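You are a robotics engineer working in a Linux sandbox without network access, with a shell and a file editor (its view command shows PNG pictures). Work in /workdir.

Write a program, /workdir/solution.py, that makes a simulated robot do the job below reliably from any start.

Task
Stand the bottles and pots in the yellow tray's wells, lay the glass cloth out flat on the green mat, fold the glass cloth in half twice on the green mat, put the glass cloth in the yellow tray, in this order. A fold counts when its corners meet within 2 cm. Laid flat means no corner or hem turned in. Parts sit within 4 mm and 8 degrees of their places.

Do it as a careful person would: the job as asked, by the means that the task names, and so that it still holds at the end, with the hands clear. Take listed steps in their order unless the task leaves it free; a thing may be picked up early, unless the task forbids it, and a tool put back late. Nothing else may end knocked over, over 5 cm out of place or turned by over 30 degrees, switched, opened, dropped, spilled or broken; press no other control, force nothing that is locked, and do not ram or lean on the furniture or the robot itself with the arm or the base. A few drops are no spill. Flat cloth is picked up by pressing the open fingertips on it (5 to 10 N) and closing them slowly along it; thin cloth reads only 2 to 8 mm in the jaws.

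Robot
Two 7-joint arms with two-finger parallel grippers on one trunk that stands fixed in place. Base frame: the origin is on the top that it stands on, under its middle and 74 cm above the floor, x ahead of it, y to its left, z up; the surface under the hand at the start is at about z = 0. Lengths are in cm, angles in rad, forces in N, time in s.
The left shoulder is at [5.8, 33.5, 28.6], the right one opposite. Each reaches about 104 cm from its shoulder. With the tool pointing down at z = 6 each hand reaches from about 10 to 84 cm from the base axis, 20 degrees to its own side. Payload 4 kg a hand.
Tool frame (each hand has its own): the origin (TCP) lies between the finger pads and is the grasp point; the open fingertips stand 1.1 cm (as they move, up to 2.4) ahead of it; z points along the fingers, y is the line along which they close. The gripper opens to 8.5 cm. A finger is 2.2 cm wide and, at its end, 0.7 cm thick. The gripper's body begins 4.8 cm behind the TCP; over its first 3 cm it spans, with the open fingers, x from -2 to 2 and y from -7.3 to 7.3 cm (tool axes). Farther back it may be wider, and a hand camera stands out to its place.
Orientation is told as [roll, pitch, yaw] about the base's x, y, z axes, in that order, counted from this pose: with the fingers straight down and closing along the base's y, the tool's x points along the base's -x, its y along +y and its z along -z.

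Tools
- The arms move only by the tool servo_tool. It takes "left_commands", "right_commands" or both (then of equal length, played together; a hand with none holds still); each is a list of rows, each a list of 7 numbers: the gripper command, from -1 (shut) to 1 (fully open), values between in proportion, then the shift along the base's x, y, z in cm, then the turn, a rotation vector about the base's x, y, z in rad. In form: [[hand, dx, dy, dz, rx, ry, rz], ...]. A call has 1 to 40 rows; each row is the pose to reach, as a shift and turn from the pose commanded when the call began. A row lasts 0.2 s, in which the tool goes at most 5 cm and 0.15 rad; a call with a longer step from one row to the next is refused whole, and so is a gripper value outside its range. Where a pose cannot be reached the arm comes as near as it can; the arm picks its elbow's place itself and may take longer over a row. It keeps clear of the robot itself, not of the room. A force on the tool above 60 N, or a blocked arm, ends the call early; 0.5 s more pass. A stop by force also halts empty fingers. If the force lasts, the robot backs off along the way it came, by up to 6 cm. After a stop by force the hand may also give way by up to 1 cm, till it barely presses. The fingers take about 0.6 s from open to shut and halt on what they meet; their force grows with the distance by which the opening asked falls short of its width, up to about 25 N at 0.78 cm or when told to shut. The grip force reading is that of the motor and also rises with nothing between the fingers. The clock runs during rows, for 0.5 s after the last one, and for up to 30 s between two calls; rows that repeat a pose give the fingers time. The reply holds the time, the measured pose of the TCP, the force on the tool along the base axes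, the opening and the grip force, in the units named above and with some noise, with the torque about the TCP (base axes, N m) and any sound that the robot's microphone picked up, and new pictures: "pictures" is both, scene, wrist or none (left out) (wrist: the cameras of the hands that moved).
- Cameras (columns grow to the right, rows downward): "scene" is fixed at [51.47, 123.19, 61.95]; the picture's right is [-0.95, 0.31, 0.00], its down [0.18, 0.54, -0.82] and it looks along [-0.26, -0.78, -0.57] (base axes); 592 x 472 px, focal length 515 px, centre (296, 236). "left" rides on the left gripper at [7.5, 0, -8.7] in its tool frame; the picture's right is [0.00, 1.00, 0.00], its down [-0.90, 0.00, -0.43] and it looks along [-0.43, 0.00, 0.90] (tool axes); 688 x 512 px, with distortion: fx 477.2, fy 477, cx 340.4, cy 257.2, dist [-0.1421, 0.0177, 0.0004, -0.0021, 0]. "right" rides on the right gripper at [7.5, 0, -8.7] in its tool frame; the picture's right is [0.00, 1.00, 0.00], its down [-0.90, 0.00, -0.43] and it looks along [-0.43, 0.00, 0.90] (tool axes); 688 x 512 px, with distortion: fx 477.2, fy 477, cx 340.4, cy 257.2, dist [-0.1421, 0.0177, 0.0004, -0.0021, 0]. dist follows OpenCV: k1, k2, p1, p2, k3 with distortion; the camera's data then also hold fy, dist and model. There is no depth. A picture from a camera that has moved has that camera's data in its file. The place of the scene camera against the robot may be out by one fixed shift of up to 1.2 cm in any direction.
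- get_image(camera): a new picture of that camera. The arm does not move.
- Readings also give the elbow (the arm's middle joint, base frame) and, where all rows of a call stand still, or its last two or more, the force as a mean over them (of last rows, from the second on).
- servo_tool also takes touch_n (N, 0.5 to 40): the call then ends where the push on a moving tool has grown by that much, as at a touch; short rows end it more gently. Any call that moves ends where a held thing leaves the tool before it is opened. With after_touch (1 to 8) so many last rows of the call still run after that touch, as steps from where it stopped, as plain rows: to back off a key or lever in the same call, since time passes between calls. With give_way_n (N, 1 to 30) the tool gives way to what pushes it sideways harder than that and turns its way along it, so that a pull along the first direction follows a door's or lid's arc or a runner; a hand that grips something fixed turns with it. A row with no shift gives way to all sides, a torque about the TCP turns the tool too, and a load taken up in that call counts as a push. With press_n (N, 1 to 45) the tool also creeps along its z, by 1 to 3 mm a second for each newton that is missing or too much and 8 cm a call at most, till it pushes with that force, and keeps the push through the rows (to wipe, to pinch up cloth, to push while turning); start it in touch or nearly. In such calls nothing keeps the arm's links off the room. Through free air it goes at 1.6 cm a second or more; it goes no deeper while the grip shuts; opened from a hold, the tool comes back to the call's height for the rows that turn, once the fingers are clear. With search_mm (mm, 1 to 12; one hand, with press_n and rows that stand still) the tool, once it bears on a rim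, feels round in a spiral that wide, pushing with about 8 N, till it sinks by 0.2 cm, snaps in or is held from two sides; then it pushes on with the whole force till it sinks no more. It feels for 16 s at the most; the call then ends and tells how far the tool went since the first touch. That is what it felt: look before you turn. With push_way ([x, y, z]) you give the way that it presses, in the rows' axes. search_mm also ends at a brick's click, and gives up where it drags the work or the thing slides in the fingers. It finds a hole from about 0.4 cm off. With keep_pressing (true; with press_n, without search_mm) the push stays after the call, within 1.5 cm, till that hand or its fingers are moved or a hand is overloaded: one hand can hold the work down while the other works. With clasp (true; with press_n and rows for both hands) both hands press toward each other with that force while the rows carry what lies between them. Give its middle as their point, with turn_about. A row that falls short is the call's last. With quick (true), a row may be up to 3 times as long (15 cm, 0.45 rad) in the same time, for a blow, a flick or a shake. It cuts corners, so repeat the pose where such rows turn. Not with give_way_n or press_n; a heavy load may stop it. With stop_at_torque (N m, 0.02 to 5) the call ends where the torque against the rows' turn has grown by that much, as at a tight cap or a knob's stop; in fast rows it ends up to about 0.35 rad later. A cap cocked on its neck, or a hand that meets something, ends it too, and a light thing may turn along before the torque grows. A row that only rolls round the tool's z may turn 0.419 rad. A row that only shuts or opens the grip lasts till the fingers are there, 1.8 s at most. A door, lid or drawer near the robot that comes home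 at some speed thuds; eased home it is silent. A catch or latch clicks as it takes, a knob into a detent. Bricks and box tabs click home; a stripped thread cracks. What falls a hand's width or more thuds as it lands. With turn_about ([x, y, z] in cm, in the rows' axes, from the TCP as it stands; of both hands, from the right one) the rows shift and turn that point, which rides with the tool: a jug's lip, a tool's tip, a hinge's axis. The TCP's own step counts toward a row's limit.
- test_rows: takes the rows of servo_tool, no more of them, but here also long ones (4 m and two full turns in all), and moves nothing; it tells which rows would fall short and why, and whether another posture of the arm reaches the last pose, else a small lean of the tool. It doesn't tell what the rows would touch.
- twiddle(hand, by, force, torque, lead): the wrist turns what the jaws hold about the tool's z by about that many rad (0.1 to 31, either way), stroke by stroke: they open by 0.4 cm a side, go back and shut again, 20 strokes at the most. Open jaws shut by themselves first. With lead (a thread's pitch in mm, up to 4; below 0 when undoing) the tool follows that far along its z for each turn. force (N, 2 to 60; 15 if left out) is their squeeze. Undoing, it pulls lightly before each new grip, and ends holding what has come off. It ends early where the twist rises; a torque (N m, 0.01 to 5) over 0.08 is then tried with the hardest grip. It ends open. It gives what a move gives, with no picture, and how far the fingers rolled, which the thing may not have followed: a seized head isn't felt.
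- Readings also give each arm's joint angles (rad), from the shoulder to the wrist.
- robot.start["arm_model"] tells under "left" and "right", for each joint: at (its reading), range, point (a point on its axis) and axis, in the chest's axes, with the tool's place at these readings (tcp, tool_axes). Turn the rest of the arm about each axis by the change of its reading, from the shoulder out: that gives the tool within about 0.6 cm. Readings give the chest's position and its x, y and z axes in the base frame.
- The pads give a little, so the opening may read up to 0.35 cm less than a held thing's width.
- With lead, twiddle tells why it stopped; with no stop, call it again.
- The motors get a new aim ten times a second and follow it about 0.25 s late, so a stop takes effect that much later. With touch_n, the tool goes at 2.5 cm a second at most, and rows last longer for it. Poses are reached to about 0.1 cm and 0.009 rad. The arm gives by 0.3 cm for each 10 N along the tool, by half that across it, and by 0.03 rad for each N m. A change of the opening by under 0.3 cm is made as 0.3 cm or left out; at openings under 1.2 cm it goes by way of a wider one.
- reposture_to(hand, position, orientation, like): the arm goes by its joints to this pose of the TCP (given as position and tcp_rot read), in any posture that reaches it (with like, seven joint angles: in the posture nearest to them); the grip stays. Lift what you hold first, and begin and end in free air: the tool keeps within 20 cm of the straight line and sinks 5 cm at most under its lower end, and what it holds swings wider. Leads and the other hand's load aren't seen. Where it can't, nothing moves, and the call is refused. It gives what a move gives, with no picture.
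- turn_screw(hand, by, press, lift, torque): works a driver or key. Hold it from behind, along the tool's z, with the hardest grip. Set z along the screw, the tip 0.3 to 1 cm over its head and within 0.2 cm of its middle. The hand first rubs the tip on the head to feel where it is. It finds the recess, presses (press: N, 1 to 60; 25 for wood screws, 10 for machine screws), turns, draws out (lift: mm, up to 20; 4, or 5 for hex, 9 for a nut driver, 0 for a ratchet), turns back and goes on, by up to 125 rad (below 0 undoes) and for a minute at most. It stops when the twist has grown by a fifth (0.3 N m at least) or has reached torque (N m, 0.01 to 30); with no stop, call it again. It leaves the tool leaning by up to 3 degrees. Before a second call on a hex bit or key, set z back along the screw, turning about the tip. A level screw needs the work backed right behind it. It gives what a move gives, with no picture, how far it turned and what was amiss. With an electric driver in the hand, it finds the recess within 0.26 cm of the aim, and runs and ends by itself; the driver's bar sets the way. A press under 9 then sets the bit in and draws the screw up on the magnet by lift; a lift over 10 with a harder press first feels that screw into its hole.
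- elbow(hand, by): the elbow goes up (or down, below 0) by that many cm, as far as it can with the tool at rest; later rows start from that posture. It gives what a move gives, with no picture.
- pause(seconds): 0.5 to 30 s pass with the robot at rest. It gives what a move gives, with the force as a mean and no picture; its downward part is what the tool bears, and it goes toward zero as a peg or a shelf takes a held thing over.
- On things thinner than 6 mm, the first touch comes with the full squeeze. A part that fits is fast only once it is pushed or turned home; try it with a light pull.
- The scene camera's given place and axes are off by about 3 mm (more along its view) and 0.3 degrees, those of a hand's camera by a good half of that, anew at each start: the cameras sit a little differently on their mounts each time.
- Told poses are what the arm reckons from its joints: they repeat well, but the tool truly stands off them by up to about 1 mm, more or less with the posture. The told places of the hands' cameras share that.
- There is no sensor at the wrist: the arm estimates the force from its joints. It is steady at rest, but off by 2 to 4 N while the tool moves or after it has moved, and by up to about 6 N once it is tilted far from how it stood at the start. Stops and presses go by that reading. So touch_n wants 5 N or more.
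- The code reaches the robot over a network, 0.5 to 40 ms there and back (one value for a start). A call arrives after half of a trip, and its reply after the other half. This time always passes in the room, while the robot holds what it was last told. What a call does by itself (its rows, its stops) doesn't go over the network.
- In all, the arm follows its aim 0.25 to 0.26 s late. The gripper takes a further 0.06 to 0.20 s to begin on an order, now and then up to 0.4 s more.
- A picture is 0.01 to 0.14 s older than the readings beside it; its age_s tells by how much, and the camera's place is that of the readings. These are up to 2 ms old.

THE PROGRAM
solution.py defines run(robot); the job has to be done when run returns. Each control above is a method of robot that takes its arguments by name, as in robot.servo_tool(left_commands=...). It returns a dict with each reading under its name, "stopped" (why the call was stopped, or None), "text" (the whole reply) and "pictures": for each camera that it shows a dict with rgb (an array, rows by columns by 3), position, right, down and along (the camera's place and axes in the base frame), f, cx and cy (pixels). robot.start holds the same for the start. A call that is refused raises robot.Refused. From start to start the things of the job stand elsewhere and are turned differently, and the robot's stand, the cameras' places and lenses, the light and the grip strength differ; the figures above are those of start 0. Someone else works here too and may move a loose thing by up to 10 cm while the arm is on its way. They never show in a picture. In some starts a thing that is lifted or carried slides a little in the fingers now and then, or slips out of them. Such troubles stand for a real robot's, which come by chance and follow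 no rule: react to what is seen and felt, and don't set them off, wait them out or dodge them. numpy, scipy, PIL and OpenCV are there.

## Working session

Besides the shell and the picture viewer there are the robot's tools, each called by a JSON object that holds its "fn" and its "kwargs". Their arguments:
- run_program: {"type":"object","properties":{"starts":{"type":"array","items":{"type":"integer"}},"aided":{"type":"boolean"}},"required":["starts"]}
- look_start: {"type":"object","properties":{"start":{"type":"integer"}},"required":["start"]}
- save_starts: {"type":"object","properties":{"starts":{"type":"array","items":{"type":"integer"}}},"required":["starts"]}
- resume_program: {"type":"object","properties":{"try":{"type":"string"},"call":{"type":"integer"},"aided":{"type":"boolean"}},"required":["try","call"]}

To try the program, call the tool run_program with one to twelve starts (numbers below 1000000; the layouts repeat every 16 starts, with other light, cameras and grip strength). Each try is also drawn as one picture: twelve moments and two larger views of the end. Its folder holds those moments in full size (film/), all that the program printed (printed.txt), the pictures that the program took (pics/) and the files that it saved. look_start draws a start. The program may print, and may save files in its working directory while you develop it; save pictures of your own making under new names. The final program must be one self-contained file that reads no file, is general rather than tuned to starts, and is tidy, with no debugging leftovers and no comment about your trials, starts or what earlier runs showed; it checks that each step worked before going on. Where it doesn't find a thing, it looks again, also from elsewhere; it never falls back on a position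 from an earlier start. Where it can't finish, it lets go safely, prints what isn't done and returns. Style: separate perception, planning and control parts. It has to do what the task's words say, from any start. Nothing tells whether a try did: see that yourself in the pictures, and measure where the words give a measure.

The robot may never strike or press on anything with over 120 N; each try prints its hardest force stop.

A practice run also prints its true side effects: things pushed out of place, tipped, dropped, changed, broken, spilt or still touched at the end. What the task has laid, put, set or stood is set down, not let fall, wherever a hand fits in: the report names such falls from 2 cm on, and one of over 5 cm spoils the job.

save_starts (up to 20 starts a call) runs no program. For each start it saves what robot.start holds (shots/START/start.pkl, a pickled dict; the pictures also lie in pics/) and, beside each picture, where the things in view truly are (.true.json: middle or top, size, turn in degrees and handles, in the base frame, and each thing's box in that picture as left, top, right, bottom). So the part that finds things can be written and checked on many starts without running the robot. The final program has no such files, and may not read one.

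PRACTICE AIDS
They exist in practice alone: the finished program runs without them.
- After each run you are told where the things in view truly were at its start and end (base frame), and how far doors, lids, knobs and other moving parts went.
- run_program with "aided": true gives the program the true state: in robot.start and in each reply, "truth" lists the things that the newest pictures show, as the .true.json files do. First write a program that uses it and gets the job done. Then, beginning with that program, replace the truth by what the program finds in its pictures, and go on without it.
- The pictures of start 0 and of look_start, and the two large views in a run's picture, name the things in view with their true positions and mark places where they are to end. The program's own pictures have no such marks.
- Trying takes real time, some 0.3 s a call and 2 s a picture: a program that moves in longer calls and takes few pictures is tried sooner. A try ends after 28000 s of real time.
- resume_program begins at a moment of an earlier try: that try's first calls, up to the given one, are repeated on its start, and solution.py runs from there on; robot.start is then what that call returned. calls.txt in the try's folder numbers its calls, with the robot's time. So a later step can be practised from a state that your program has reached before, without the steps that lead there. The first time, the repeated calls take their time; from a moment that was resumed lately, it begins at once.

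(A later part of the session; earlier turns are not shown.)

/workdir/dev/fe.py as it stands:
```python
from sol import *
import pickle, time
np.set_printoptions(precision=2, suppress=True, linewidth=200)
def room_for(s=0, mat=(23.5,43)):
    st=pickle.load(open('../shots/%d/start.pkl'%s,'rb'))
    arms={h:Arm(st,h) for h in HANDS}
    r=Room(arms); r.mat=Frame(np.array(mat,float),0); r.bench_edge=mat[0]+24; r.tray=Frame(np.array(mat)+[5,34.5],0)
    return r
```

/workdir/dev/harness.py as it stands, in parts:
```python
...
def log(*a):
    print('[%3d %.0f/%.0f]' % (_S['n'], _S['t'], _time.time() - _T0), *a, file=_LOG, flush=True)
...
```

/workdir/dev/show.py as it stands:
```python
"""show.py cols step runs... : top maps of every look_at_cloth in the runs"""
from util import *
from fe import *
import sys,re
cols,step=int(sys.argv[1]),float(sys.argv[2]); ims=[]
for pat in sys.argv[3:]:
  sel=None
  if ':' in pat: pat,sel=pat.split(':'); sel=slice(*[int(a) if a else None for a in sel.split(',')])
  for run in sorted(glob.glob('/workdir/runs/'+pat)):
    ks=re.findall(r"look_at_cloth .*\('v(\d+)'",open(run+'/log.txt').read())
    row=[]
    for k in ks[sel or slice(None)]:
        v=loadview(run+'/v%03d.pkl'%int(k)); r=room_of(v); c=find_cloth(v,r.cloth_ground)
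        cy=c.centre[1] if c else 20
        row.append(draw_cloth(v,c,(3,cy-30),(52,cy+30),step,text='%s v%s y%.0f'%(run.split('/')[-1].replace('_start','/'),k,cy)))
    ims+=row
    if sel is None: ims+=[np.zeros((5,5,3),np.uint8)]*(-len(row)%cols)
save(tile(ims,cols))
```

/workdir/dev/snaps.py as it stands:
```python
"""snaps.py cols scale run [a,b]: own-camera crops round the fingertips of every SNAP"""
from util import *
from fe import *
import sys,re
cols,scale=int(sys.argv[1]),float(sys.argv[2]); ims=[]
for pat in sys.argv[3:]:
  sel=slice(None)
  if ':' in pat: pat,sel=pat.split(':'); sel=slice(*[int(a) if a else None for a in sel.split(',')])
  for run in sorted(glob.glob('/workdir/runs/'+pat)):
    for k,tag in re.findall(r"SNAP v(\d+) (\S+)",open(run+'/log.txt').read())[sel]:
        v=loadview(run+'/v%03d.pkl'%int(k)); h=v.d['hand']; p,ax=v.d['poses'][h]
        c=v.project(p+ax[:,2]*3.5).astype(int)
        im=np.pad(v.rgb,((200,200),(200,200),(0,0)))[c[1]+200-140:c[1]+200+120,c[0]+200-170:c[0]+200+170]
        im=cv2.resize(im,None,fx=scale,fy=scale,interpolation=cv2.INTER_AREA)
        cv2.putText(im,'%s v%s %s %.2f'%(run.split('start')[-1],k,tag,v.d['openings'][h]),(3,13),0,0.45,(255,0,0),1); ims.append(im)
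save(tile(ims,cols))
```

{"fn": "run_program", "kwargs": {"starts": [0,1,3,4,5,6,8,9], "aided": true}}

```text
start 0: the program ran to its end; ended at 529 s after 276 calls; force stops 0; side effects: none; picture: runs/014_start0/film.png
truly, at the start (base frame, cm): resin bottle middle [4.3, 13.6, 4.1], turned 131.0 degrees; hardener bottle middle [0.7, 56.9, 3.3], turned 13.0 degrees; pigment pot middle [11.6, 15.8, 2.1], turned -127.0 degrees; gel coat pot middle [5.5, 73.2, 2.4], turned -13.0 degrees; glass cloth middle [31.0, 5.8, 2.0], its own corners [[25.6, 0.7, 0.9], [28.2, 13.8, 0.1], [24.0, 10.5, 3.4], [41.3, -0.9, 0.1]], 27% lying open; green mat top [23.5, 43.0, 0.3], turned -90.0 degrees; yellow tray top [32.1, 77.5, 0.4], turned -90.0 degrees; yellow tray middle [28.5, 77.5, 1.2], turned 90.0 degrees; shackle pack middle [28.5, -15.0, 0.8], turned 5.0 degrees
truly, at the end (base frame, cm): resin bottle middle [17.8, 69.4, 4.5], turned 9.0 degrees; hardener bottle middle [17.8, 74.4, 3.7], turned 88.0 degrees; pigment pot middle [17.8, 78.9, 2.5], turned 22.0 degrees; gel coat pot middle [17.8, 84.7, 2.8], turned -28.0 degrees; glass cloth middle [28.4, 12.9, 0.8], its own corners [[45.6, 21.6, 0.1], [14.8, 26.1, 0.5], [12.1, 4.5, 0.3], [40.3, 10.1, 0.1]], 60% lying open; green mat top [23.5, 43.0, 0.3], turned -90.0 degrees; yellow tray top [32.1, 77.4, 0.4], turned -90.0 degrees; brown mailer right inner wall middle [32.0, -26.6, 0.2], turned to 0.0 degrees (shut 90.0, open 0.0); brown mailer right wall top middle [32.0, -30.0, 0.2], turned to 0.0 degrees (shut 90.0, open 0.0); brown mailer right front ear middle [40.4, -34.6, 0.2], turned to -0.0 degrees (shut 90.0, open 0.0); brown mailer right outer wall middle [32.0, -33.5, 0.2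], turned to -0.0 degrees (shut 90.0, open 0.0); shackle pack middle [28.5, -15.0, 0.8], turned 5.0 degrees; brown mailer right back ear middle [23.6, -34.6, 0.2], turned to 0.0 degrees (shut 90.0, open 0.0); brown mailer front wall middle [40.5, -46.0, 0.2], turned to 0.0 degrees (shut 90.0, open 0.0); brown mailer middle [32.0, -46.0, 0.2], turned 90.0 degrees; brown mailer back wall middle [23.4, -46.0, 0.2], turned to -0.0 degrees (shut 90.0, open 0.0)
truly, parts that move: brown mailer right inner wall turns from 90 (shut) to 0 (open) degrees: 0 at the start, 0 to 0 on the way, 0 at the end; brown mailer right wall top turns from 90 (shut) to 0 (open) degrees: 0 at the start, 0 to 0 on the way, 0 at the end; brown mailer right front ear turns from 90 (shut) to 0 (open) degrees: -0 at the start, -0 to -0 on the way, -0 at the end; brown mailer right outer wall turns from 90 (shut) to 0 (open) degrees: -0 at the start, -0 to -0 on the way, -0 at the end; brown mailer right back ear turns from 90 (shut) to 0 (open) degrees: 0 at the start, 0 to 0 on the way, 0 at the end; brown mailer back wall turns from 90 (shut) to 0 (open) degrees: -0 at the start, -0 to -0 on the way, -0 at the end; brown mailer right lid wing turns from 90 (shut) to 0 (open) degrees: 0 at the start, 0 to 0 on the way, 0 at the end; brown mailer lid turns from 90 (shut) to 0 (open) degrees: -0 at the start, -0 to -0 on the way, -0 at the end

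start 1: the program ran to its end; ended at 466 s after 238 calls; force stops 0; side effects: none; picture: runs/014_start1/film.png
truly, at the start (base frame, cm): resin bottle middle [14.8, 6.8, 4.1], turned -178.0 degrees; hardener bottle middle [5.7, 73.2, 3.3], turned -74.0 degrees; pigment pot middle [15.4, 0.3, 2.1], turned -79.0 degrees; gel coat pot middle [3.6, 65.6, 2.4], turned -173.0 degrees; glass cloth middle [33.6, 1.9, 2.0], its own corners [[30.5, -3.0, 1.8], [30.4, 8.2, 1.0], [27.1, 5.4, 2.8], [44.3, -7.6, 0.2]], 25% lying open; green mat top [23.5, 38.0, 0.3], turned -90.0 degrees; yellow tray top [32.1, 72.5, 0.4], turned -90.0 degrees; yellow tray middle [28.5, 72.5, 1.2], turned 90.0 degrees; shackle pack middle [28.5, -20.0, 0.8], turned 5.0 degrees
truly, at the end (base frame, cm): resin bottle middle [18.0, 65.8, 4.5], turned -29.0 degrees; hardener bottle middle [18.2, 70.8, 3.7], turned -89.0 degrees; pigment pot middle [18.3, 75.2, 2.5], turned 71.0 degrees; gel coat pot middle [18.4, 81.1, 2.8], turned 172.0 degrees; glass cloth middle [31.5, 14.0, 1.2], its own corners [[29.3, 17.2, 0.4], [39.7, 31.3, 1.4], [31.4, 12.7, 0.1], [30.5, -7.4, 0.6]], 50% lying open; green mat top [23.5, 38.0, 0.3], turned -90.0 degrees; yellow tray top [32.6, 73.2, 0.4], turned -92.0 degrees; brown mailer right inner wall middle [32.0, -31.6, 0.2], turned to 0.0 degrees (shut 90.0, open 0.0); shackle pack middle [28.5, -20.0, 0.8], turned 5.0 degrees; brown mailer right wall top middle [32.0, -35.0, 0.2], turned to 0.0 degrees (shut 90.0, open 0.0); brown mailer right front ear middle [40.4, -39.6, 0.2], turned to -0.0 degrees (shut 90.0, open 0.0); brown mailer right outer wall middle [32.0, -38.5, 0.2], turned to -0.0 degrees (shut 90.0, open 0.0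); brown mailer right back ear middle [23.6, -39.6, 0.2], turned to 0.0 degrees (shut 90.0, open 0.0); brown mailer front wall middle [40.5, -51.0, 0.2], turned to 0.0 degrees (shut 90.0, open 0.0); brown mailer middle [32.0, -51.0, 0.2], turned 90.0 degrees; brown mailer right lid wing middle [15.0, -40.5, 0.2], turned to 0.0 degrees (shut 90.0, open 0.0)
truly, parts that move: brown mailer right inner wall turns from 90 (shut) to 0 (open) degrees: 0 at the start, 0 to 0 on the way, 0 at the end; brown mailer right wall top turns from 90 (shut) to 0 (open) degrees: 0 at the start, 0 to 0 on the way, 0 at the end; brown mailer right outer wall turns from 90 (shut) to 0 (open) degrees: -0 at the start, -0 to -0 on the way, -0 at the end; brown mailer right back ear turns from 90 (shut) to 0 (open) degrees: 0 at the start, 0 to 0 on the way, 0 at the end; brown mailer right lid wing turns from 90 (shut) to 0 (open) degrees: 0 at the start, 0 to 0 on the way, 0 at the end; brown mailer right front ear turns from 90 (shut) to 0 (open) degrees: -0 at the start, -0 to -0 on the way, -0 at the end; brown mailer front wall turns from 90 (shut) to 0 (open) degrees: 0 at the start, 0 to 0 on the way, 0 at the end; brown mailer back wall turns from 90 (shut) to 0 (open) degrees: -0 at the start, -0 to -0 on the way, -0 at the end

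start 3: the program ran to its end; ended at 767 s after 314 calls; force stops 0; side effects: none; picture: runs/014_start3/film.png
truly, at the start (base frame, cm): resin bottle middle [8.4, 17.4, 4.1], turned 27.0 degrees; hardener bottle middle [8.4, 80.3, 3.3], turned -158.0 degrees; pigment pot middle [7.2, 8.8, 2.1], turned -90.0 degrees; gel coat pot middle [6.5, 71.9, 2.4], turned 96.0 degrees; glass cloth middle [32.7, 0.8, 1.8], its own corners [[25.9, -3.9, 0.1], [28.5, 6.7, 1.3], [24.4, 4.7, 2.7], [43.7, -3.9, 0.1]], 29% lying open; yellow tray top [32.1, 77.5, 0.4], turned -90.0 degrees; shackle pack middle [28.5, -15.0, 0.8], turned 5.0 degrees; yellow tray middle [28.5, 77.5, 1.2], turned 90.0 degrees; brown mailer right inner wall middle [32.0, -26.6, 0.2], turned to 0.0 degrees (shut 90.0, open 0.0)
truly, at the end (base frame, cm): resin bottle middle [4.4, 16.0, 2.1], turned 61.0 degrees; hardener bottle middle [17.7, 74.9, 3.7], turned -176.0 degrees; pigment pot middle [17.8, 79.3, 2.5], turned -15.0 degrees; gel coat pot middle [6.5, 71.9, 2.4], turned 96.0 degrees; glass cloth middle [32.3, 18.7, 0.9], its own corners [[26.6, 18.6, 0.1], [32.1, 37.8, 2.1], [30.2, 21.1, 0.1], [37.2, -1.2, 0.9]], 63% lying open; green mat top [23.5, 43.0, 0.3], turned -90.0 degrees; yellow tray top [32.2, 76.9, 0.4], turned -93.0 degrees; brown mailer right inner wall middle [32.0, -26.6, 0.2], turned to 0.0 degrees (shut 90.0, open 0.0); brown mailer right wall top middle [32.0, -30.0, 0.2], turned to 0.0 degrees (shut 90.0, open 0.0); brown mailer right front ear middle [40.4, -34.6, 0.2], turned to -0.0 degrees (shut 90.0, open 0.0); brown mailer right outer wall middle [32.0, -33.5, 0.2], turned to -0.0 degrees (shut 90.0, open 0.0); shackle pack middle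 [28.5, -15.0, 0.8], turned 5.0 degrees; brown mailer right back ear middle [23.6, -34.6, 0.2], turned to 0.0 degrees (shut 90.0, open 0.0); brown mailer front wall middle [40.5, -46.0, 0.2], turned to 0.0 degrees (shut 90.0, open 0.0); brown mailer middle [32.0, -46.0, 0.2], turned 90.0 degrees; brown mailer back wall middle [23.4, -46.0, 0.2], turned to -0.0 degrees (shut 90.0, open 0.0)
truly, parts that move: brown mailer right inner wall turns from 90 (shut) to 0 (open) degrees: 0 at the start, 0 to 0 on the way, 0 at the end; brown mailer right front ear turns from 90 (shut) to 0 (open) degrees: -0 at the start, -0 to -0 on the way, -0 at the end; brown mailer front wall turns from 90 (shut) to 0 (open) degrees: 0 at the start, 0 to 0 on the way, 0 at the end; brown mailer back wall turns from 90 (shut) to 0 (open) degrees: -0 at the start, -0 to -0 on the way, -0 at the end; brown mailer right lid wing turns from 90 (shut) to 0 (open) degrees: 0 at the start, 0 to 0 on the way, 0 at the end; brown mailer left front ear turns from 90 (shut) to 0 (open) degrees: -0 at the start, -0 to -0 on the way, -0 at the end; brown mailer lid turns from 90 (shut) to 0 (open) degrees: -0 at the start, -0 to -0 on the way, -0 at the end; brown mailer left outer wall turns from 90 (shut) to 0 (open) degrees: -0 at the start, -0 to -0 on the way, -0 at the end

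start 4: the program ran to its end; ended at 499 s after 226 calls; force stops 0; side effects: none; picture: runs/014_start4/film.png
truly, at the start (base frame, cm): resin bottle middle [20.3, 8.0, 4.1], turned -17.0 degrees; hardener bottle middle [9.9, 84.8, 3.3], turned 24.0 degrees; pigment pot middle [14.9, 17.2, 2.1], turned -111.0 degrees; gel coat pot middle [1.2, 88.1, 2.4], turned 87.0 degrees; glass cloth middle [31.0, 4.6, 1.5], its own corners [[25.4, -1.8, 1.3], [23.1, 9.2, 0.1], [27.2, 10.6, 0.8], [48.0, -1.9, 0.0]], 41% lying open; green mat top [23.5, 43.0, 0.3], turned -90.0 degrees; yellow tray top [32.1, 77.5, 0.4], turned -90.0 degrees; shackle pack middle [28.5, -15.0, 0.8], turned 5.0 degrees; yellow tray middle [28.5, 77.5, 1.2], turned 90.0 degrees; brown mailer right inner wall middle [32.0, -26.6, 0.2], turned to 0.0 degrees (shut 90.0, open 0.0)
truly, at the end (base frame, cm): resin bottle middle [18.1, 69.8, 4.5], turned 115.0 degrees; hardener bottle middle [18.6, 74.7, 3.7], turned 7.0 degrees; pigment pot middle [19.1, 79.2, 2.5], turned 24.0 degrees; gel coat pot middle [19.8, 85.0, 2.8], turned 57.0 degrees; glass cloth middle [29.7, 27.1, 1.0], its own corners [[15.3, 27.2, 0.5], [42.3, 27.8, 0.4], [35.4, 18.9, 0.1], [28.6, 30.1, 0.4]], 40% lying open; green mat top [23.5, 43.0, 0.3], turned -90.0 degrees; yellow tray top [33.2, 76.0, 0.4], turned -96.0 degrees; brown mailer right inner wall middle [32.0, -26.6, 0.2], turned to 0.0 degrees (shut 90.0, open 0.0); brown mailer right wall top middle [32.0, -30.0, 0.2], turned to 0.0 degrees (shut 90.0, open 0.0); brown mailer right front ear middle [40.4, -34.6, 0.2], turned to -0.0 degrees (shut 90.0, open 0.0); brown mailer right outer wall middle [32.0, -33.5, 0.2], turned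 to -0.0 degrees (shut 90.0, open 0.0); shackle pack middle [28.5, -15.0, 0.8], turned 5.0 degrees; brown mailer right back ear middle [23.6, -34.6, 0.2], turned to 0.0 degrees (shut 90.0, open 0.0); brown mailer front wall middle [40.5, -46.0, 0.2], turned to 0.0 degrees (shut 90.0, open 0.0); brown mailer middle [32.0, -46.0, 0.2], turned 90.0 degrees; brown mailer back wall middle [23.4, -46.0, 0.2], turned to -0.0 degrees (shut 90.0, open 0.0)
truly, parts that move: brown mailer right inner wall turns from 90 (shut) to 0 (open) degrees: 0 at the start, 0 to 0 on the way, 0 at the end; brown mailer right front ear turns from 90 (shut) to 0 (open) degrees: -0 at the start, -0 to -0 on the way, -0 at the end; brown mailer right outer wall turns from 90 (shut) to 0 (open) degrees: -0 at the start, -0 to -0 on the way, -0 at the end; brown mailer right back ear turns from 90 (shut) to 0 (open) degrees: 0 at the start, 0 to 0 on the way, 0 at the end; brown mailer front wall turns from 90 (shut) to 0 (open) degrees: 0 at the start, 0 to 0 on the way, 0 at the end; brown mailer back wall turns from 90 (shut) to 0 (open) degrees: -0 at the start, -0 to -0 on the way, -0 at the end; brown mailer right lid wing turns from 90 (shut) to 0 (open) degrees: 0 at the start, 0 to 0 on the way, 0 at the end; brown mailer right wall top turns from 90 (shut) to 0 (open) degrees: 0 at the start, 0 to 0 on the way, 0 at the end

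start 5: the program ran to its end; ended at 526 s after 269 calls; force stops 0; side effects: none; picture: runs/014_start5/film.png
truly, at the start (base frame, cm): resin bottle middle [16.9, 12.1, 4.1], turned 111.0 degrees; hardener bottle middle [8.8, 62.7, 3.3], turned -131.0 degrees; pigment pot middle [7.8, 10.8, 2.1], turned -74.0 degrees; gel coat pot middle [6.8, 78.8, 2.4], turned 139.0 degrees; glass cloth middle [30.2, 3.5, 1.7], its own corners [[26.4, 1.2, 2.8], [26.2, 9.3, 1.5], [26.7, 8.5, 1.8], [39.9, -8.0, 0.1]], 28% lying open; green mat top [23.5, 38.0, 0.3], turned -90.0 degrees; yellow tray top [32.1, 72.5, 0.4], turned -90.0 degrees; shackle pack middle [28.5, -20.0, 0.8], turned 5.0 degrees; yellow tray middle [28.5, 72.5, 1.2], turned 90.0 degrees; brown mailer right inner wall middle [32.0, -31.6, 0.2], turned to 0.0 degrees (shut 90.0, open 0.0)
truly, at the end (base frame, cm): resin bottle middle [17.6, 65.0, 4.5], turned -115.0 degrees; hardener bottle middle [17.7, 69.9, 3.7], turned -116.0 degrees; pigment pot middle [17.7, 74.4, 2.5], turned 24.0 degrees; gel coat pot middle [17.7, 80.1, 2.8], turned 124.0 degrees; glass cloth middle [31.9, 21.0, 1.0], its own corners [[31.4, 42.6, 2.4], [39.0, 21.8, 0.8], [30.1, -0.3, 0.1], [34.6, 19.3, 0.5]], 43% lying open; green mat top [23.5, 38.0, 0.3], turned -90.0 degrees; yellow tray top [32.1, 72.6, 0.4], turned -91.0 degrees; brown mailer right inner wall middle [32.0, -31.6, 0.2], turned to 0.0 degrees (shut 90.0, open 0.0); shackle pack middle [28.5, -20.0, 0.8], turned 5.0 degrees; brown mailer right wall top middle [32.0, -35.0, 0.2], turned to 0.0 degrees (shut 90.0, open 0.0); brown mailer right front ear middle [40.4, -39.6, 0.2], turned to -0.0 degrees (shut 90.0, open 0.0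); brown mailer right outer wall middle [32.0, -38.5, 0.2], turned to -0.0 degrees (shut 90.0, open 0.0); brown mailer right back ear middle [23.6, -39.6, 0.2], turned to 0.0 degrees (shut 90.0, open 0.0); brown mailer front wall middle [40.5, -51.0, 0.2], turned to 0.0 degrees (shut 90.0, open 0.0); brown mailer middle [32.0, -51.0, 0.2], turned 90.0 degrees; brown mailer right lid wing middle [15.0, -40.5, 0.2], turned to 0.0 degrees (shut 90.0, open 0.0)
truly, parts that move: brown mailer right inner wall turns from 90 (shut) to 0 (open) degrees: 0 at the start, 0 to 0 on the way, 0 at the end; brown mailer right wall top turns from 90 (shut) to 0 (open) degrees: 0 at the start, 0 to 0 on the way, 0 at the end; brown mailer right outer wall turns from 90 (shut) to 0 (open) degrees: -0 at the start, -0 to -0 on the way, -0 at the end; brown mailer right back ear turns from 90 (shut) to 0 (open) degrees: 0 at the start, 0 to 0 on the way, 0 at the end; brown mailer right lid wing turns from 90 (shut) to 0 (open) degrees: 0 at the start, 0 to 0 on the way, 0 at the end; brown mailer right front ear turns from 90 (shut) to 0 (open) degrees: -0 at the start, -0 to -0 on the way, -0 at the end; brown mailer front wall turns from 90 (shut) to 0 (open) degrees: 0 at the start, 0 to 0 on the way, 0 at the end

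start 6: the program ran to its end; ended at 400 s after 206 calls; force stops 0; side effects: none; picture: runs/014_start6/film.png
truly, at the start (base frame, cm): resin bottle middle [7.4, 14.0, 4.1], turned 112.0 degrees; hardener bottle middle [6.4, 67.8, 3.3], turned 112.0 degrees; pigment pot middle [17.8, 3.7, 2.1], turned 85.0 degrees; gel coat pot middle [1.9, 78.7, 2.4], turned -9.0 degrees; glass cloth middle [33.0, 5.2, 1.7], its own corners [[26.0, 0.7, 1.6], [27.7, 9.6, 0.1], [26.6, 16.2, 1.0], [47.1, -1.3, 0.1]], 34% lying open; green mat top [23.5, 43.0, 0.3], turned -90.0 degrees; yellow tray top [32.1, 77.5, 0.4], turned -90.0 degrees; shackle pack middle [28.5, -15.0, 0.8], turned 5.0 degrees; brown mailer right inner wall middle [32.0, -26.6, 0.2], turned to 0.0 degrees (shut 90.0, open 0.0)
truly, at the end (base frame, cm): resin bottle middle [17.8, 69.7, 4.5], turned -98.0 degrees; hardener bottle middle [17.7, 74.6, 3.7], turned 97.0 degrees; pigment pot middle [17.7, 79.1, 2.5], turned -125.0 degrees; gel coat pot middle [17.7, 84.9, 2.8], turned -24.0 degrees; glass cloth middle [33.2, 26.0, 0.9], its own corners [[33.9, 6.2, 0.9], [30.7, 19.3, 1.0], [30.2, 47.0, 2.6], [30.1, 22.6, 0.9]], 46% lying open; green mat top [23.5, 43.0, 0.3], turned -90.0 degrees; yellow tray top [32.1, 77.5, 0.4], turned -90.0 degrees; brown mailer right inner wall middle [32.0, -26.6, 0.2], turned to 0.0 degrees (shut 90.0, open 0.0); brown mailer right wall top middle [32.0, -30.0, 0.2], turned to 0.0 degrees (shut 90.0, open 0.0); brown mailer right front ear middle [40.4, -34.6, 0.2], turned to -0.0 degrees (shut 90.0, open 0.0); brown mailer right outer wall middle [32.0, -33.5, 0.2], turned to -0.0 degrees (shut 90.0, open 0.0); shackle pack middle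 [28.5, -15.0, 0.8], turned 5.0 degrees; brown mailer right back ear middle [23.6, -34.6, 0.2], turned to 0.0 degrees (shut 90.0, open 0.0); brown mailer front wall middle [40.5, -46.0, 0.2], turned to 0.0 degrees (shut 90.0, open 0.0); brown mailer middle [32.0, -46.0, 0.2], turned 90.0 degrees; brown mailer back wall middle [23.4, -46.0, 0.2], turned to -0.0 degrees (shut 90.0, open 0.0)
truly, parts that move: brown mailer right inner wall turns from 90 (shut) to 0 (open) degrees: 0 at the start, 0 to 0 on the way, 0 at the end; brown mailer right front ear turns from 90 (shut) to 0 (open) degrees: -0 at the start, -0 to -0 on the way, -0 at the end; brown mailer right outer wall turns from 90 (shut) to 0 (open) degrees: -0 at the start, -0 to -0 on the way, -0 at the end; brown mailer right back ear turns from 90 (shut) to 0 (open) degrees: 0 at the start, 0 to 0 on the way, 0 at the end; brown mailer front wall turns from 90 (shut) to 0 (open) degrees: 0 at the start, 0 to 0 on the way, 0 at the end; brown mailer right lid wing turns from 90 (shut) to 0 (open) degrees: 0 at the start, 0 to 0 on the way, 0 at the end; brown mailer lid turns from 90 (shut) to 0 (open) degrees: -0 at the start, -0 to -0 on the way, -0 at the end; brown mailer right wall top turns from 90 (shut) to 0 (open) degrees: 0 at the start, 0 to 0 on the way, 0 at the end

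start 8: the program ran to its end; ended at 255 s after 151 calls; force stops 0; side effects: none; picture: runs/014_start8/film.png
truly, at the start (base frame, cm): resin bottle middle [11.9, 6.4, 4.1], turned -32.0 degrees; hardener bottle middle [2.3, 62.8, 3.3], turned 168.0 degrees; pigment pot middle [11.1, -7.1, 2.1], turned -35.0 degrees; gel coat pot middle [3.3, 73.3, 2.4], turned 174.0 degrees; glass cloth middle [31.3, -8.6, 2.0], its own corners [[29.1, -13.3, 0.4], [26.6, -1.1, 0.1], [24.0, -1.6, 2.0], [42.7, -14.5, 0.1]], 25% lying open; green mat top [23.5, 33.0, 0.3], turned -90.0 degrees; yellow tray top [32.1, 67.5, 0.4], turned -90.0 degrees; yellow tray middle [28.5, 67.5, 1.2], turned 90.0 degrees; shackle pack middle [28.5, -25.0, 0.8], turned 5.0 degrees
truly, at the end (base frame, cm): resin bottle middle [17.9, 59.2, 4.5], turned 133.0 degrees; hardener bottle middle [17.9, 64.1, 3.7], turned 138.0 degrees; pigment pot middle [17.8, 68.6, 2.5], turned 114.0 degrees; gel coat pot middle [17.8, 74.5, 2.8], turned 159.0 degrees; glass cloth middle [31.3, -8.6, 2.0], its own corners [[29.1, -13.3, 0.4], [26.6, -1.1, 0.1], [24.0, -1.6, 2.0], [42.7, -14.5, 0.1]], 25% lying open; green mat top [23.5, 33.0, 0.3], turned -90.0 degrees; yellow tray top [32.2, 67.2, 0.4], turned -89.0 degrees; shackle pack middle [28.5, -25.0, 0.8], turned 5.0 degrees; brown mailer right inner wall middle [32.0, -36.6, 0.2], turned to 0.0 degrees (shut 90.0, open 0.0); brown mailer right wall top middle [32.0, -40.0, 0.2], turned to 0.0 degrees (shut 90.0, open 0.0); brown mailer right front ear middle [40.4, -44.6, 0.2], turned to -0.0 degrees (shut 90.0, open 0.0); brown mailer right outer wall middle [32.0, -43.5, 0.2], turned to -0.0 degrees (shut 90.0, open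 0.0); brown mailer right back ear middle [23.6, -44.6, 0.2], turned to 0.0 degrees (shut 90.0, open 0.0); brown mailer front wall middle [40.5, -56.0, 0.2], turned to 0.0 degrees (shut 90.0, open 0.0); brown mailer middle [32.0, -56.0, 0.2], turned 90.0 degrees; brown mailer right lid wing middle [15.0, -45.5, 0.2], turned to 0.0 degrees (shut 90.0, open 0.0)
truly, parts that move: brown mailer right inner wall turns from 90 (shut) to 0 (open) degrees: 0 at the start, 0 to 0 on the way, 0 at the end; brown mailer right wall top turns from 90 (shut) to 0 (open) degrees: 0 at the start, 0 to 0 on the way, 0 at the end; brown mailer right front ear turns from 90 (shut) to 0 (open) degrees: -0 at the start, -0 to -0 on the way, -0 at the end; brown mailer right outer wall turns from 90 (shut) to 0 (open) degrees: -0 at the start, -0 to -0 on the way, -0 at the end; brown mailer right back ear turns from 90 (shut) to 0 (open) degrees: 0 at the start, 0 to 0 on the way, 0 at the end; brown mailer front wall turns from 90 (shut) to 0 (open) degrees: 0 at the start, 0 to 0 on the way, 0 at the end; brown mailer back wall turns from 90 (shut) to 0 (open) degrees: -0 at the start, -0 to -0 on the way, -0 at the end; brown mailer right lid wing turns from 90 (shut) to 0 (open) degrees: 0 at the start, 0 to 0 on the way, 0 at the end

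start 9: the program ran to its end; ended at 477 s after 240 calls; force stops 0; side effects: none; picture: runs/014_start9/film.png
truly, at the start (base frame, cm): resin bottle middle [19.7, 11.0, 4.1], turned 160.0 degrees; hardener bottle middle [4.2, 72.3, 3.3], turned -115.0 degrees; pigment pot middle [13.6, 3.0, 2.1], turned 119.0 degrees; gel coat pot middle [-2.3, 85.7, 2.4], turned -148.0 degrees; glass cloth middle [31.0, 3.0, 2.1], its own corners [[28.8, -0.8, 1.7], [27.5, 9.9, 0.1], [23.3, 6.0, 2.4], [41.3, -3.6, 0.1]], 23% lying open; green mat top [23.5, 43.0, 0.3], turned -90.0 degrees; yellow tray top [32.1, 77.5, 0.4], turned -90.0 degrees; yellow tray middle [28.5, 77.5, 1.2], turned 90.0 degrees; shackle pack middle [28.5, -15.0, 0.8], turned 5.0 degrees; brown mailer right inner wall middle [32.0, -26.6, 0.2], turned to 0.0 degrees (shut 90.0, open 0.0)
truly, at the end (base frame, cm): resin bottle middle [18.0, 69.9, 4.5], turned -67.0 degrees; hardener bottle middle [18.0, 74.8, 3.7], turned -100.0 degrees; pigment pot middle [18.1, 79.3, 2.5], turned -62.0 degrees; gel coat pot middle [18.2, 85.1, 2.8], turned 179.0 degrees; glass cloth middle [31.1, 21.5, 0.7], its own corners [[12.9, 24.7, 0.4], [29.5, 35.2, 0.4], [31.2, 21.2, 0.1], [27.3, 7.3, 1.4]], 56% lying open; green mat top [23.5, 43.0, 0.3], turned -90.0 degrees; yellow tray top [32.4, 77.5, 0.4], turned -91.0 degrees; brown mailer right inner wall middle [32.0, -26.6, 0.2], turned to 0.0 degrees (shut 90.0, open 0.0); brown mailer right wall top middle [32.0, -30.0, 0.2], turned to 0.0 degrees (shut 90.0, open 0.0); brown mailer right front ear middle [40.4, -34.6, 0.2], turned to -0.0 degrees (shut 90.0, open 0.0); brown mailer right outer wall middle [32.0, -33.5, 0.2],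 turned to -0.0 degrees (shut 90.0, open 0.0); shackle pack middle [28.5, -15.0, 0.8], turned 5.0 degrees; brown mailer right back ear middle [23.6, -34.6, 0.2], turned to 0.0 degrees (shut 90.0, open 0.0); brown mailer front wall middle [40.5, -46.0, 0.2], turned to 0.0 degrees (shut 90.0, open 0.0); brown mailer middle [32.0, -46.0, 0.2], turned 90.0 degrees; brown mailer back wall middle [23.4, -46.0, 0.2], turned to -0.0 degrees (shut 90.0, open 0.0)
truly, parts that move: brown mailer right inner wall turns from 90 (shut) to 0 (open) degrees: 0 at the start, 0 to 0 on the way, 0 at the end; brown mailer right wall top turns from 90 (shut) to 0 (open) degrees: 0 at the start, 0 to 0 on the way, 0 at the end; brown mailer right front ear turns from 90 (shut) to 0 (open) degrees: -0 at the start, -0 to -0 on the way, -0 at the end; brown mailer right outer wall turns from 90 (shut) to 0 (open) degrees: -0 at the start, -0 to -0 on the way, -0 at the end; brown mailer front wall turns from 90 (shut) to 0 (open) degrees: 0 at the start, 0 to 0 on the way, 0 at the end; brown mailer back wall turns from 90 (shut) to 0 (open) degrees: -0 at the start, -0 to -0 on the way, -0 at the end; brown mailer right lid wing turns from 90 (shut) to 0 (open) degrees: 0 at the start, 0 to 0 on the way, 0 at the end; brown mailer right back ear turns from 90 (shut) to 0 (open) degrees: 0 at the start, 0 to 0 on the way, 0 at the end
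```

```bash
cd /workdir/dev; cat > lg.py <<'E'
"""lg.py pattern [all]: compact cloth log"""
import sys,glob,re
for run in sorted(glob.glob('/workdir/runs/'+sys.argv[1]),key=lambda r:(r.split('start')[0],int(r.split('start')[-1]))):
    out=[];on=False
    for l in open(run+'/log.txt'):
        b=l.split('] ',1)[-1].strip()
        if 'BEGUN' in l: on=True; out.append('|begun %s|'%l[1:l.index(']')].strip()); continue
        if b.startswith('look_at_cloth') and '->' in b:
            m=re.search(r"'v(\d+)', (\d+), (\d+).*\((\d[\d.]*|None), \[\[",b); out.append('\n  v%s A%s c%s %s'%m.groups() if m else '\n  look')
        elif b.startswith('PERFORM'): out.append('P:'+''.join(h[0] for h in ('left','right') if "'"+h+"'" in b))
        elif b.startswith('pinch') and '->' in b: out.append(re.search(r'None \(([\d.]+)',b).group(1))
        elif b.startswith('TROUBLE'): out.append('!'+b[8:60])
        elif b.startswith('. '): out.append('STOP(%s)'%b[13:75])
        elif b.startswith('REFUSED'): out.append('REF')
        elif b.startswith(('FLAT','NOTE')) or not l.startswith('['): out.append(b[:150])
    print(run.split('/')[-1],' '.join(out), l[:l.index(']')+1] if l.startswith('[') else '')
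E
python3 lg.py '014*'; python3 show.py 8 0.26 '014_start[014569]' 014_start3
```

```text
014_start0 !the resin bottle is no longer where it stood REF !the left arm found no way (it found no way there; no STOP(None heard: thud [18.17, -16.16, 37.26] [39.98, -25.04, 28.01]) |begun 132 232/324| 
  v31 A265 c0 0.27 P:l 0.21 
  v34 A362 c2 0.37 P:l 0.21 
  v37 A544 c1 0.55 P:lr !the fingers did not get the cloth 
  v41 A544 c1 0.55 P:lr !the fingers did not get the cloth STOP(None right hand out of reach, approached as far as the arm can) 
  v45 A551 c1 0.55 P:lr 0.49 0.53 STOP(None right hand out of reach, approached as far as the arm can) 
  v50 A598 c3 0.6 P:lr !the fingers did not get the cloth 
  v54 A599 c3 0.6 P:lr REF !the right arm found no way (it found no way there; n 
  v57 A599 c3 0.6 [274 529/880]
014_start1 STOP(stopped in row 2 (left hand): the force on the tool changed by) STOP(stopped in row 3 (left hand): it sank and bears again, or is h) STOP(stopped in row 3 (left hand): the force on the tool changed by) !the resin bottle did not find its well STOP(stopped in row 8 (left hand): the force on the tool changed by) |begun 136 242/388| 
  v31 A248 c1 0.25 P:l !the fingers did not get the cloth 
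  v34 A243 c0 0.25 P:l 0.2 
  v37 A443 c1 0.45 P:l !the fingers did not get the cloth 
  v40 A444 c1 0.45 P:l 0.2 
  v43 A470 c2 0.48 P:l !the fingers did not get the cloth 
  v46 A469 c2 0.48 P:l !the fingers did not get the cloth 
  v49 A469 c2 0.48 P:l 0.16 
  v52 A494 c2 0.5 [238 466/874]
014_start3 !the resin bottle is no longer where it stood !the resin bottle is no longer where it stood !the resin bottle is no longer where it stood REF !the left arm found no way (it found no way there; no STOP(stopped in row 6 (left hand): the force on the tool changed by) !the gel coat pot is not to be seen !the gel coat pot is not to be seen !the gel coat pot is not to be seen !the gel coat pot is not to be seen |begun 202 469/725| 
  v63 A289 c1 0.29 P:l 0.18 
  v66 A362 c1 0.37 P:l 0.18 
  v69 A392 c1 0.4 P:l 0.15 
  v72 A374 c0 0.38 P:l 0.15 
  v75 A439 c1 0.45 P:l 0.18 
  v78 A552 c0 0.55 P:l 0.18 
  v81 A614 c1 0.62 P:l 0.22 
  v84 A624 c1 0.63 [313 767/1342]
014_start4 STOP(stopped in row 6 (left hand): the force on the tool changed by) STOP(stopped in row 6 (left hand): the force on the tool changed by) |begun 104 210/346| 
  v25 A409 c1 0.41 P:l !the fingers did not get the cloth 
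  v28 A402 c1 0.41 P:l 0.16 
  v31 A339 c1 0.36 P:l !the fingers did not get the cloth 
  v34 A335 c2 0.35 P:l 0.16 
  v37 A370 c1 0.38 P:l 0.2 
  v40 A315 c1 0.33 P:l 0.2 
  v43 A453 c2 0.46 P:lr 0.76 0.16 STOP(stopped in row 3 (left hand): the held thing left the tool; th) STOP(None right hand out of reach, approached as far as the arm can) 
  v48 A387 c1 0.4 [226 499/1030]
014_start5 STOP(stopped in row 8 (left hand): the force on the tool changed by) !the pigment pot is no longer where it stood STOP(stopped in row 8 (left hand): the force on the tool changed by) |begun 112 189/300| 
  v28 A279 c1 0.28 P:l 0.16 
  v31 A424 c1 0.43 P:lr 0.16 0.16 
  v36 A989 c1 0.99 P:lr 0.16 !the fingers did not get the cloth 
  v41 A992 c2 0.99 P:lr 0.19 !the fingers did not get the cloth 
  v46 A986 c2 0.99 P:lr 0.16 !the fingers did not get the cloth 
  v51 A990 c2 0.99 P:l 0.13 
  v54 A365 c0 0.38 P:l 0.13 
  v57 A417 c1 0.43 [269 526/988]
014_start6 STOP(stopped in row 8 (left hand): the force on the tool changed by) |begun 110 190/255| 
  v28 A331 c0 0.34 P:l !the fingers did not get the cloth 
  v31 A331 c1 0.34 P:l !the fingers did not get the cloth 
  v34 A331 c0 0.34 P:l 0.16 
  v37 A385 c1 0.4 P:l !the fingers did not get the cloth 
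  v40 A390 c1 0.41 P:l !the fingers did not get the cloth 
  v43 A393 c0 0.41 P:l 0.16 
  v46 A438 c2 0.46 P:l !the cloth is no longer where it lay 
  v49 A438 c2 0.46 [206 400/639]
014_start8 STOP(stopped in row 8 (left hand): the force on the tool changed by) |begun 105 182/290| 
  v25 A255 c1 0.25 P:l REF STOP(None left hand out of reach, approached as far as the arm can:) !a hand did not get there (out of reach) 
  v26 A255 c1 0.25 P:l REF STOP(None left hand out of reach, approached as far as the arm can:) !a hand did not get there (out of reach) 
  v27 A255 c1 0.25 P:l REF STOP(None left hand out of reach, approached as far as the arm can:) !a hand did not get there (out of reach) 
  v28 A255 c1 0.25 P:l REF STOP(None left hand out of reach, approached as far as the arm can:) !a hand did not get there (out of reach) 
  v29 A255 c1 0.25 P:l REF STOP(None left hand out of reach, approached as far as the arm can:) !a hand did not get there (out of reach) 
  v30 A255 c1 0.25 P:l REF STOP(None left hand out of reach, approached as far as the arm can:) !a hand did not get there (out of reach) 
  v31 A255 c1 0.25 P:l REF STOP(None left hand out of reach, approached as far as the arm can:) !a hand did not get there (out of reach) 
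  v32 A255 c1 0.25 [144 255/395]
014_start9 !the gel coat pot is no longer where it stood |begun 121 208/335| 
  v31 A222 c0 0.23 P:l 0.17 
  v34 A440 c2 0.44 P:l 0.17 
  v37 A386 c1 0.39 P:lr 0.29 !the cloth is no longer where it lay 
  v42 A377 c0 0.38 P:l 0.2 
  v45 A309 c2 0.31 P:l !the fingers did not get the cloth 
  v48 A308 c2 0.32 P:l 0.2 
  v51 A551 c2 0.56 P:lr !the cloth is no longer where it lay 
  v55 A552 c2 0.56 [240 477/947]
```

View /tmp/m.png

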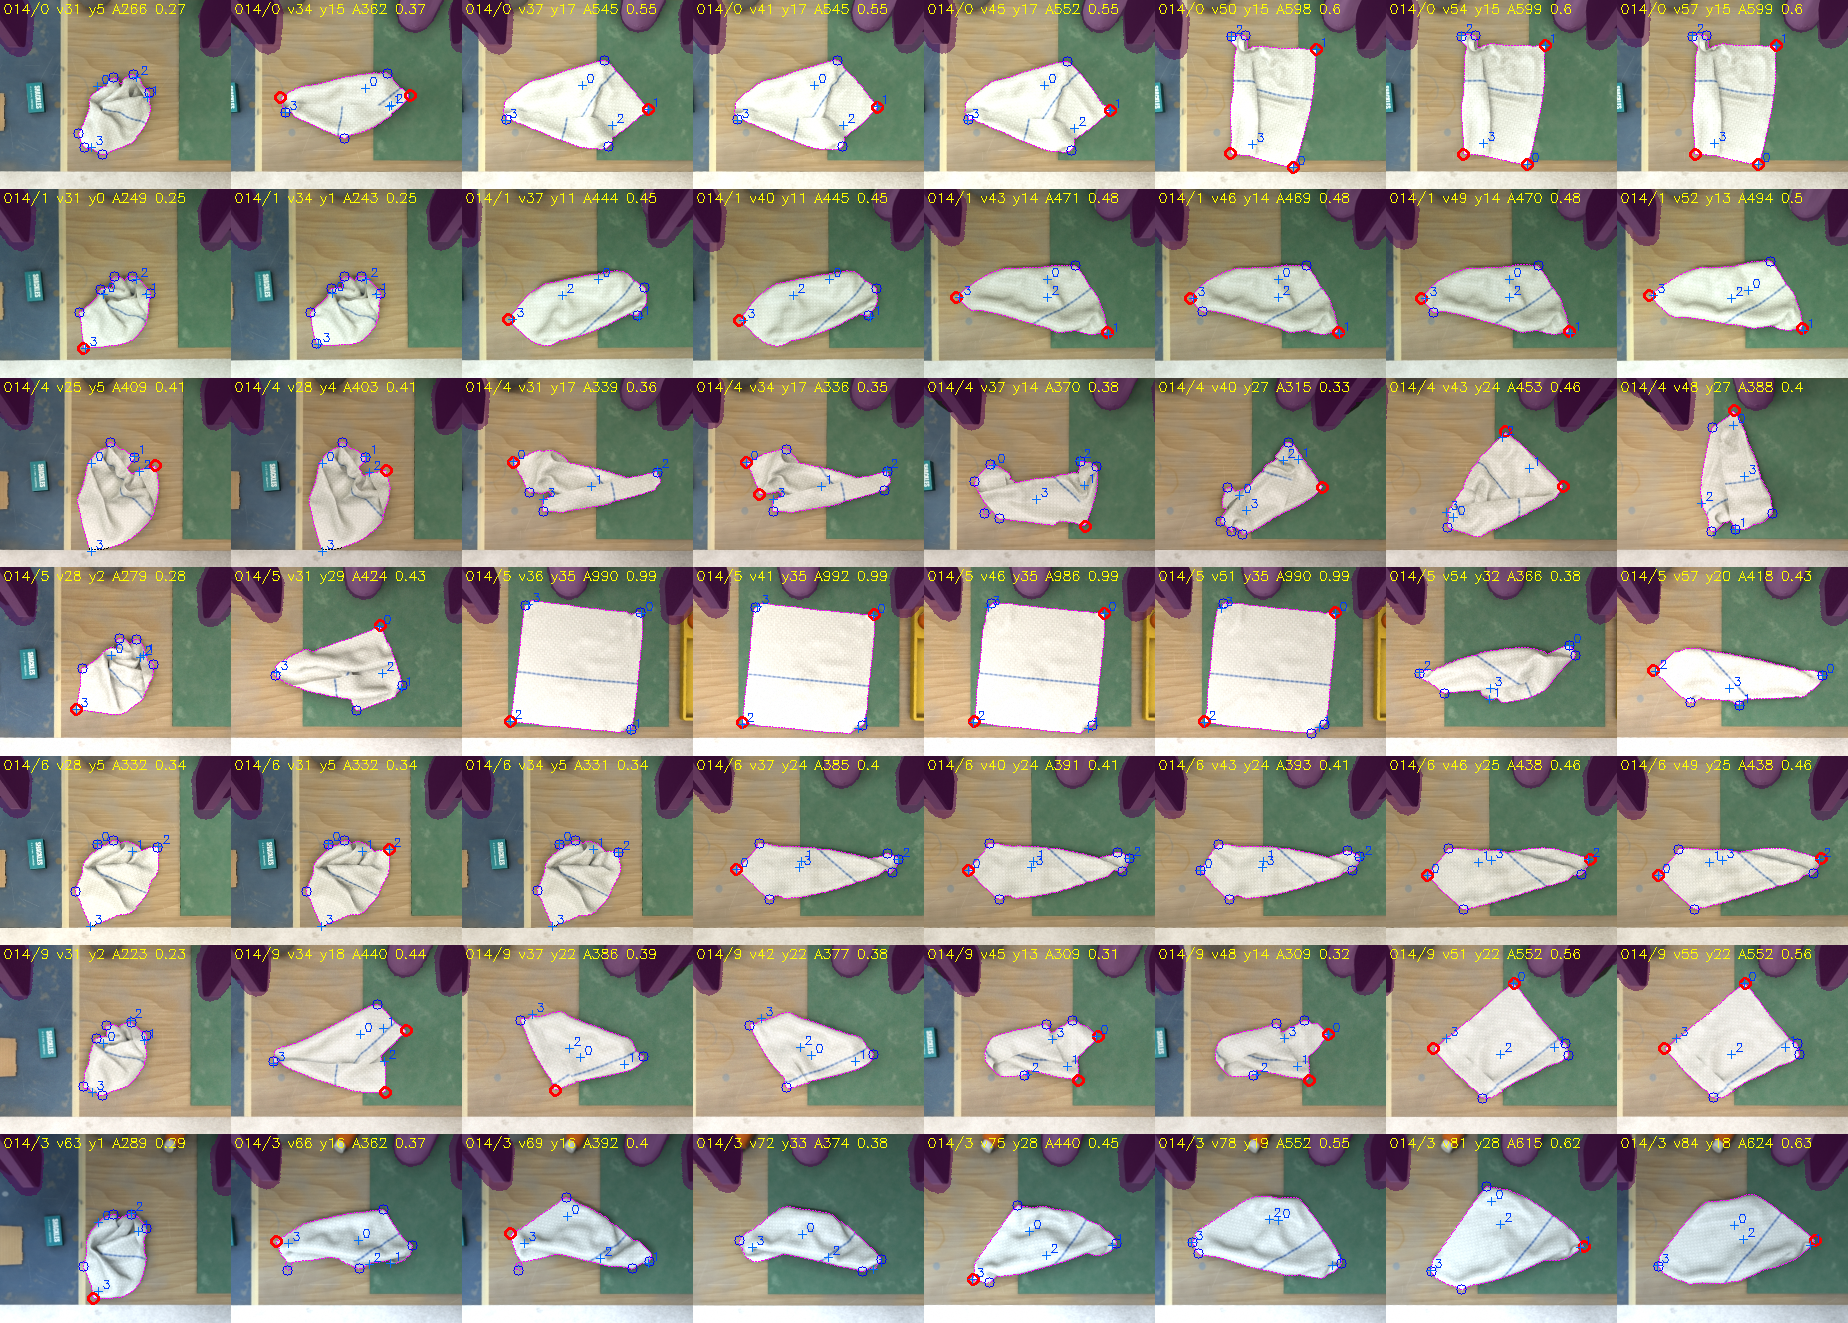

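```bash
cd /workdir/dev; grep -A1 -h "pinch TROUBLE" ../runs/014_start[156]/log.txt | grep -v "^--" | cut -c1-120 | head -0; grep -h "v36\|v41" ../runs/014_start5/log.txt | cut -c1-330; sed -n '1,/BEGUN/p' ../runs/014_start3/log.txt | cut -c1-215 | grep -v "find_tray" | head -24;  sed -n '1,/BEGUN/p' ../runs/014_start0/log.txt | cut -c1-215 | grep -v "find_tray" | sed -n 3,12p; grep -m3 -B1 -A1 REFUSED ../runs/014_start8/log.txt | cut -c1-420 | head -3; python3 snaps.py 8 0.66 '014_start[1569]'
```

```text
[159 313/567] look_at_cloth ([30.37 35.82]) -> cloth ('v36', 989, 1, '(F([29.03 35.38] -0.109), [31.57 31.46], 1.00, 1.25)', (0.99, [[15.6, 51.3, 2.1], [45.2, 48.6, 2.2], [43.1, 17.8, 0.4], [12.7, 22.4, 0.4]]))
[188 366/640] look_at_cloth (None) -> cloth ('v41', 992, 2, '(F([29.52 35.5 ] -0.101), [31.47 31.73], 1.68, 2.28)', (0.99, [[16.0, 51.9, 1.7], [44.8, 47.8, 2.3], [43.7, 18.2, 0.4], [13.2, 22.0, 0.4]]))
[  5 13/19] find_mat () -> F([23.86 42.95] -0.002) 
[ 16 35/59] mount_error_from (F([28.83 77.57] 0.000)) -> ([0.01 0.2  0.18], F([28.61 77.66] 0.002)) 
[ 19 42/77] plan_holds (left, resin bottle, [ 8.25 17.41  0.  ], [17.83 69.73  0.4 ]) -> ((1.83, -0.45), (4.45, -0.45), 7.20) 
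[ 25 53/91] take TROUBLE the resin bottle is no longer where it stood
[ 25 53/91] TROUBLE the resin bottle is no longer where it stood
[ 29 58/101] plan_holds (left, resin bottle, [-1.44 19.32  0.  ], [17.83 69.73  0.4 ]) -> ((0.79, -0.45), (4.45, -0.45), 7.20) 
[ 37 74/126] take TROUBLE the resin bottle is no longer where it stood
[ 37 74/126] TROUBLE the resin bottle is no longer where it stood
[ 43 86/147] plan_holds (left, resin bottle, [-1.44 19.3   0.  ], [17.83 69.73  0.4 ]) -> ((0.79, -0.45), (4.45, -0.45), 7.20) 
[ 51 101/165] take TROUBLE the resin bottle is no longer where it stood
[ 51 101/165] TROUBLE the resin bottle is no longer where it stood
[ 57 112/180] plan_holds (left, resin bottle, [-1.45 19.31  0.  ], [17.83 69.73  0.4 ]) -> ((0.79, -0.45), (4.45, -0.45), 7.20) 
[ 68 134/207] take (left, resin bottle, (0.79, -0.45), 7.20) -> None (4.14, array([-1.86, 19.11,  5.58]), [([-1.4, 19.4, 4.1], 0)])
[ 69 136/213] REFUSED reposture_to it found no way there; nothing moved
[ 69 136/213] TROUBLE the left arm found no way (it found no way there; nothing moved)
[ 75 150/235] plan_holds (left, hardener bottle, [ 8.46 80.32  0.  ], [17.75 74.61  0.4 ]) -> ((4.71, 0.00), (4.45, 0.00), 5.60) 
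[ 85 168/253] take (left, hardener bottle, (4.71, 0.00), 5.60) -> None (2.59, array([ 8.45, 80.11,  4.62]), [([8.4, 80.3, 3.3], 0)])
[ 93 177/268] insert (hardener bottle, (4.45, 0.00)) -> True (3.85, array([17.79, 74.54, 12.93]), [([17.8, 74.7, 3.7], 0)])
[ 97 186/281] plan_holds (left, pigment pot, [7.12 8.75 0.  ], [17.74 79.11  0.4 ]) -> ((3.14, -0.25), (4.45, -0.25), 6.40) 
[106 199/298] take (left, pigment pot, (3.14, -0.25), 6.40) -> None (3.37, array([7.4 , 8.87, 4.79]), [([7.2, 8.9, 2.1], 0)])
[112 215/326]   . servo_tool stopped in row 6 (left hand): the force on the tool changed by as much as was asked; the comman  [17.89, 79.5, 6.83] [39.98, -25.02, 27.99]
[116 236/373] insert (pigment pot, (4.45, -0.25)) -> True (4.59, array([17.87, 79.18, 10.32]), [([17.8, 79.3, 2.5], 0)])
[138 301/482] TROUBLE the gel coat pot is not to be seen
[159 355/566] TROUBLE the gel coat pot is not to be seen
[ 19 42/60] plan_holds (left, resin bottle, [ 4.38 13.53  0.  ], [17.69 69.58  0.4 ]) -> ((2.88, -0.45), (4.45, -0.45), 7.20) 
[ 25 52/72] take TROUBLE the resin bottle is no longer where it stood
[ 25 52/72] TROUBLE the resin bottle is no longer where it stood
[ 29 57/84] plan_holds (left, resin bottle, [-4.28 13.41  0.  ], [17.69 69.58  0.4 ]) -> ((6.02, -0.25), (4.45, -0.25), 7.20) 
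[ 41 83/112] take (left, resin bottle, (6.02, -0.25), 7.20) -> None (4.17, array([-4.57, 13.43,  5.54]), [([-4.4, 13.4, 4.1], 0)])
[ 43 89/120] REFUSED reposture_to it found no way there; nothing moved
[ 43 89/120] TROUBLE the left arm found no way (it found no way there; nothing moved)
[ 44 90/121]   . servo_tool None heard: thud [18.17, -16.16, 37.26] [39.98, -25.04, 28.01]
[ 47 96/133] plan_holds (left, resin bottle, [ 17.14 -18.63   0.  ], [17.69 69.58  0.4 ]) -> ((1.83, 0.00), (4.45, 0.00), 7.20) 
[ 56 112/150] take (left, resin bottle, (1.83, 0.00), 7.20) -> None (4.2, array([ 17.18, -18.69,   5.34]), [([17.1, -18.6, 4.1], 0)])
[109 192/303] PERFORM {'left': ('[ 42.87 -14.65]', '(4.10, 0.00)', '[ 30.19 -10.14   3.66]')}
[109 192/305] REFUSED reposture_to it found no way there; nothing moved
[111 197/311]   . servo_tool None left hand out of reach, approached as far as the arm can: row 2 (row 2: joint 6 at its end (1 is at the shoulder); short by 0.5 cm and 0.0 rad) [36.08, -8.54, 51.13] [40.01, -24.99, 28.02]
```

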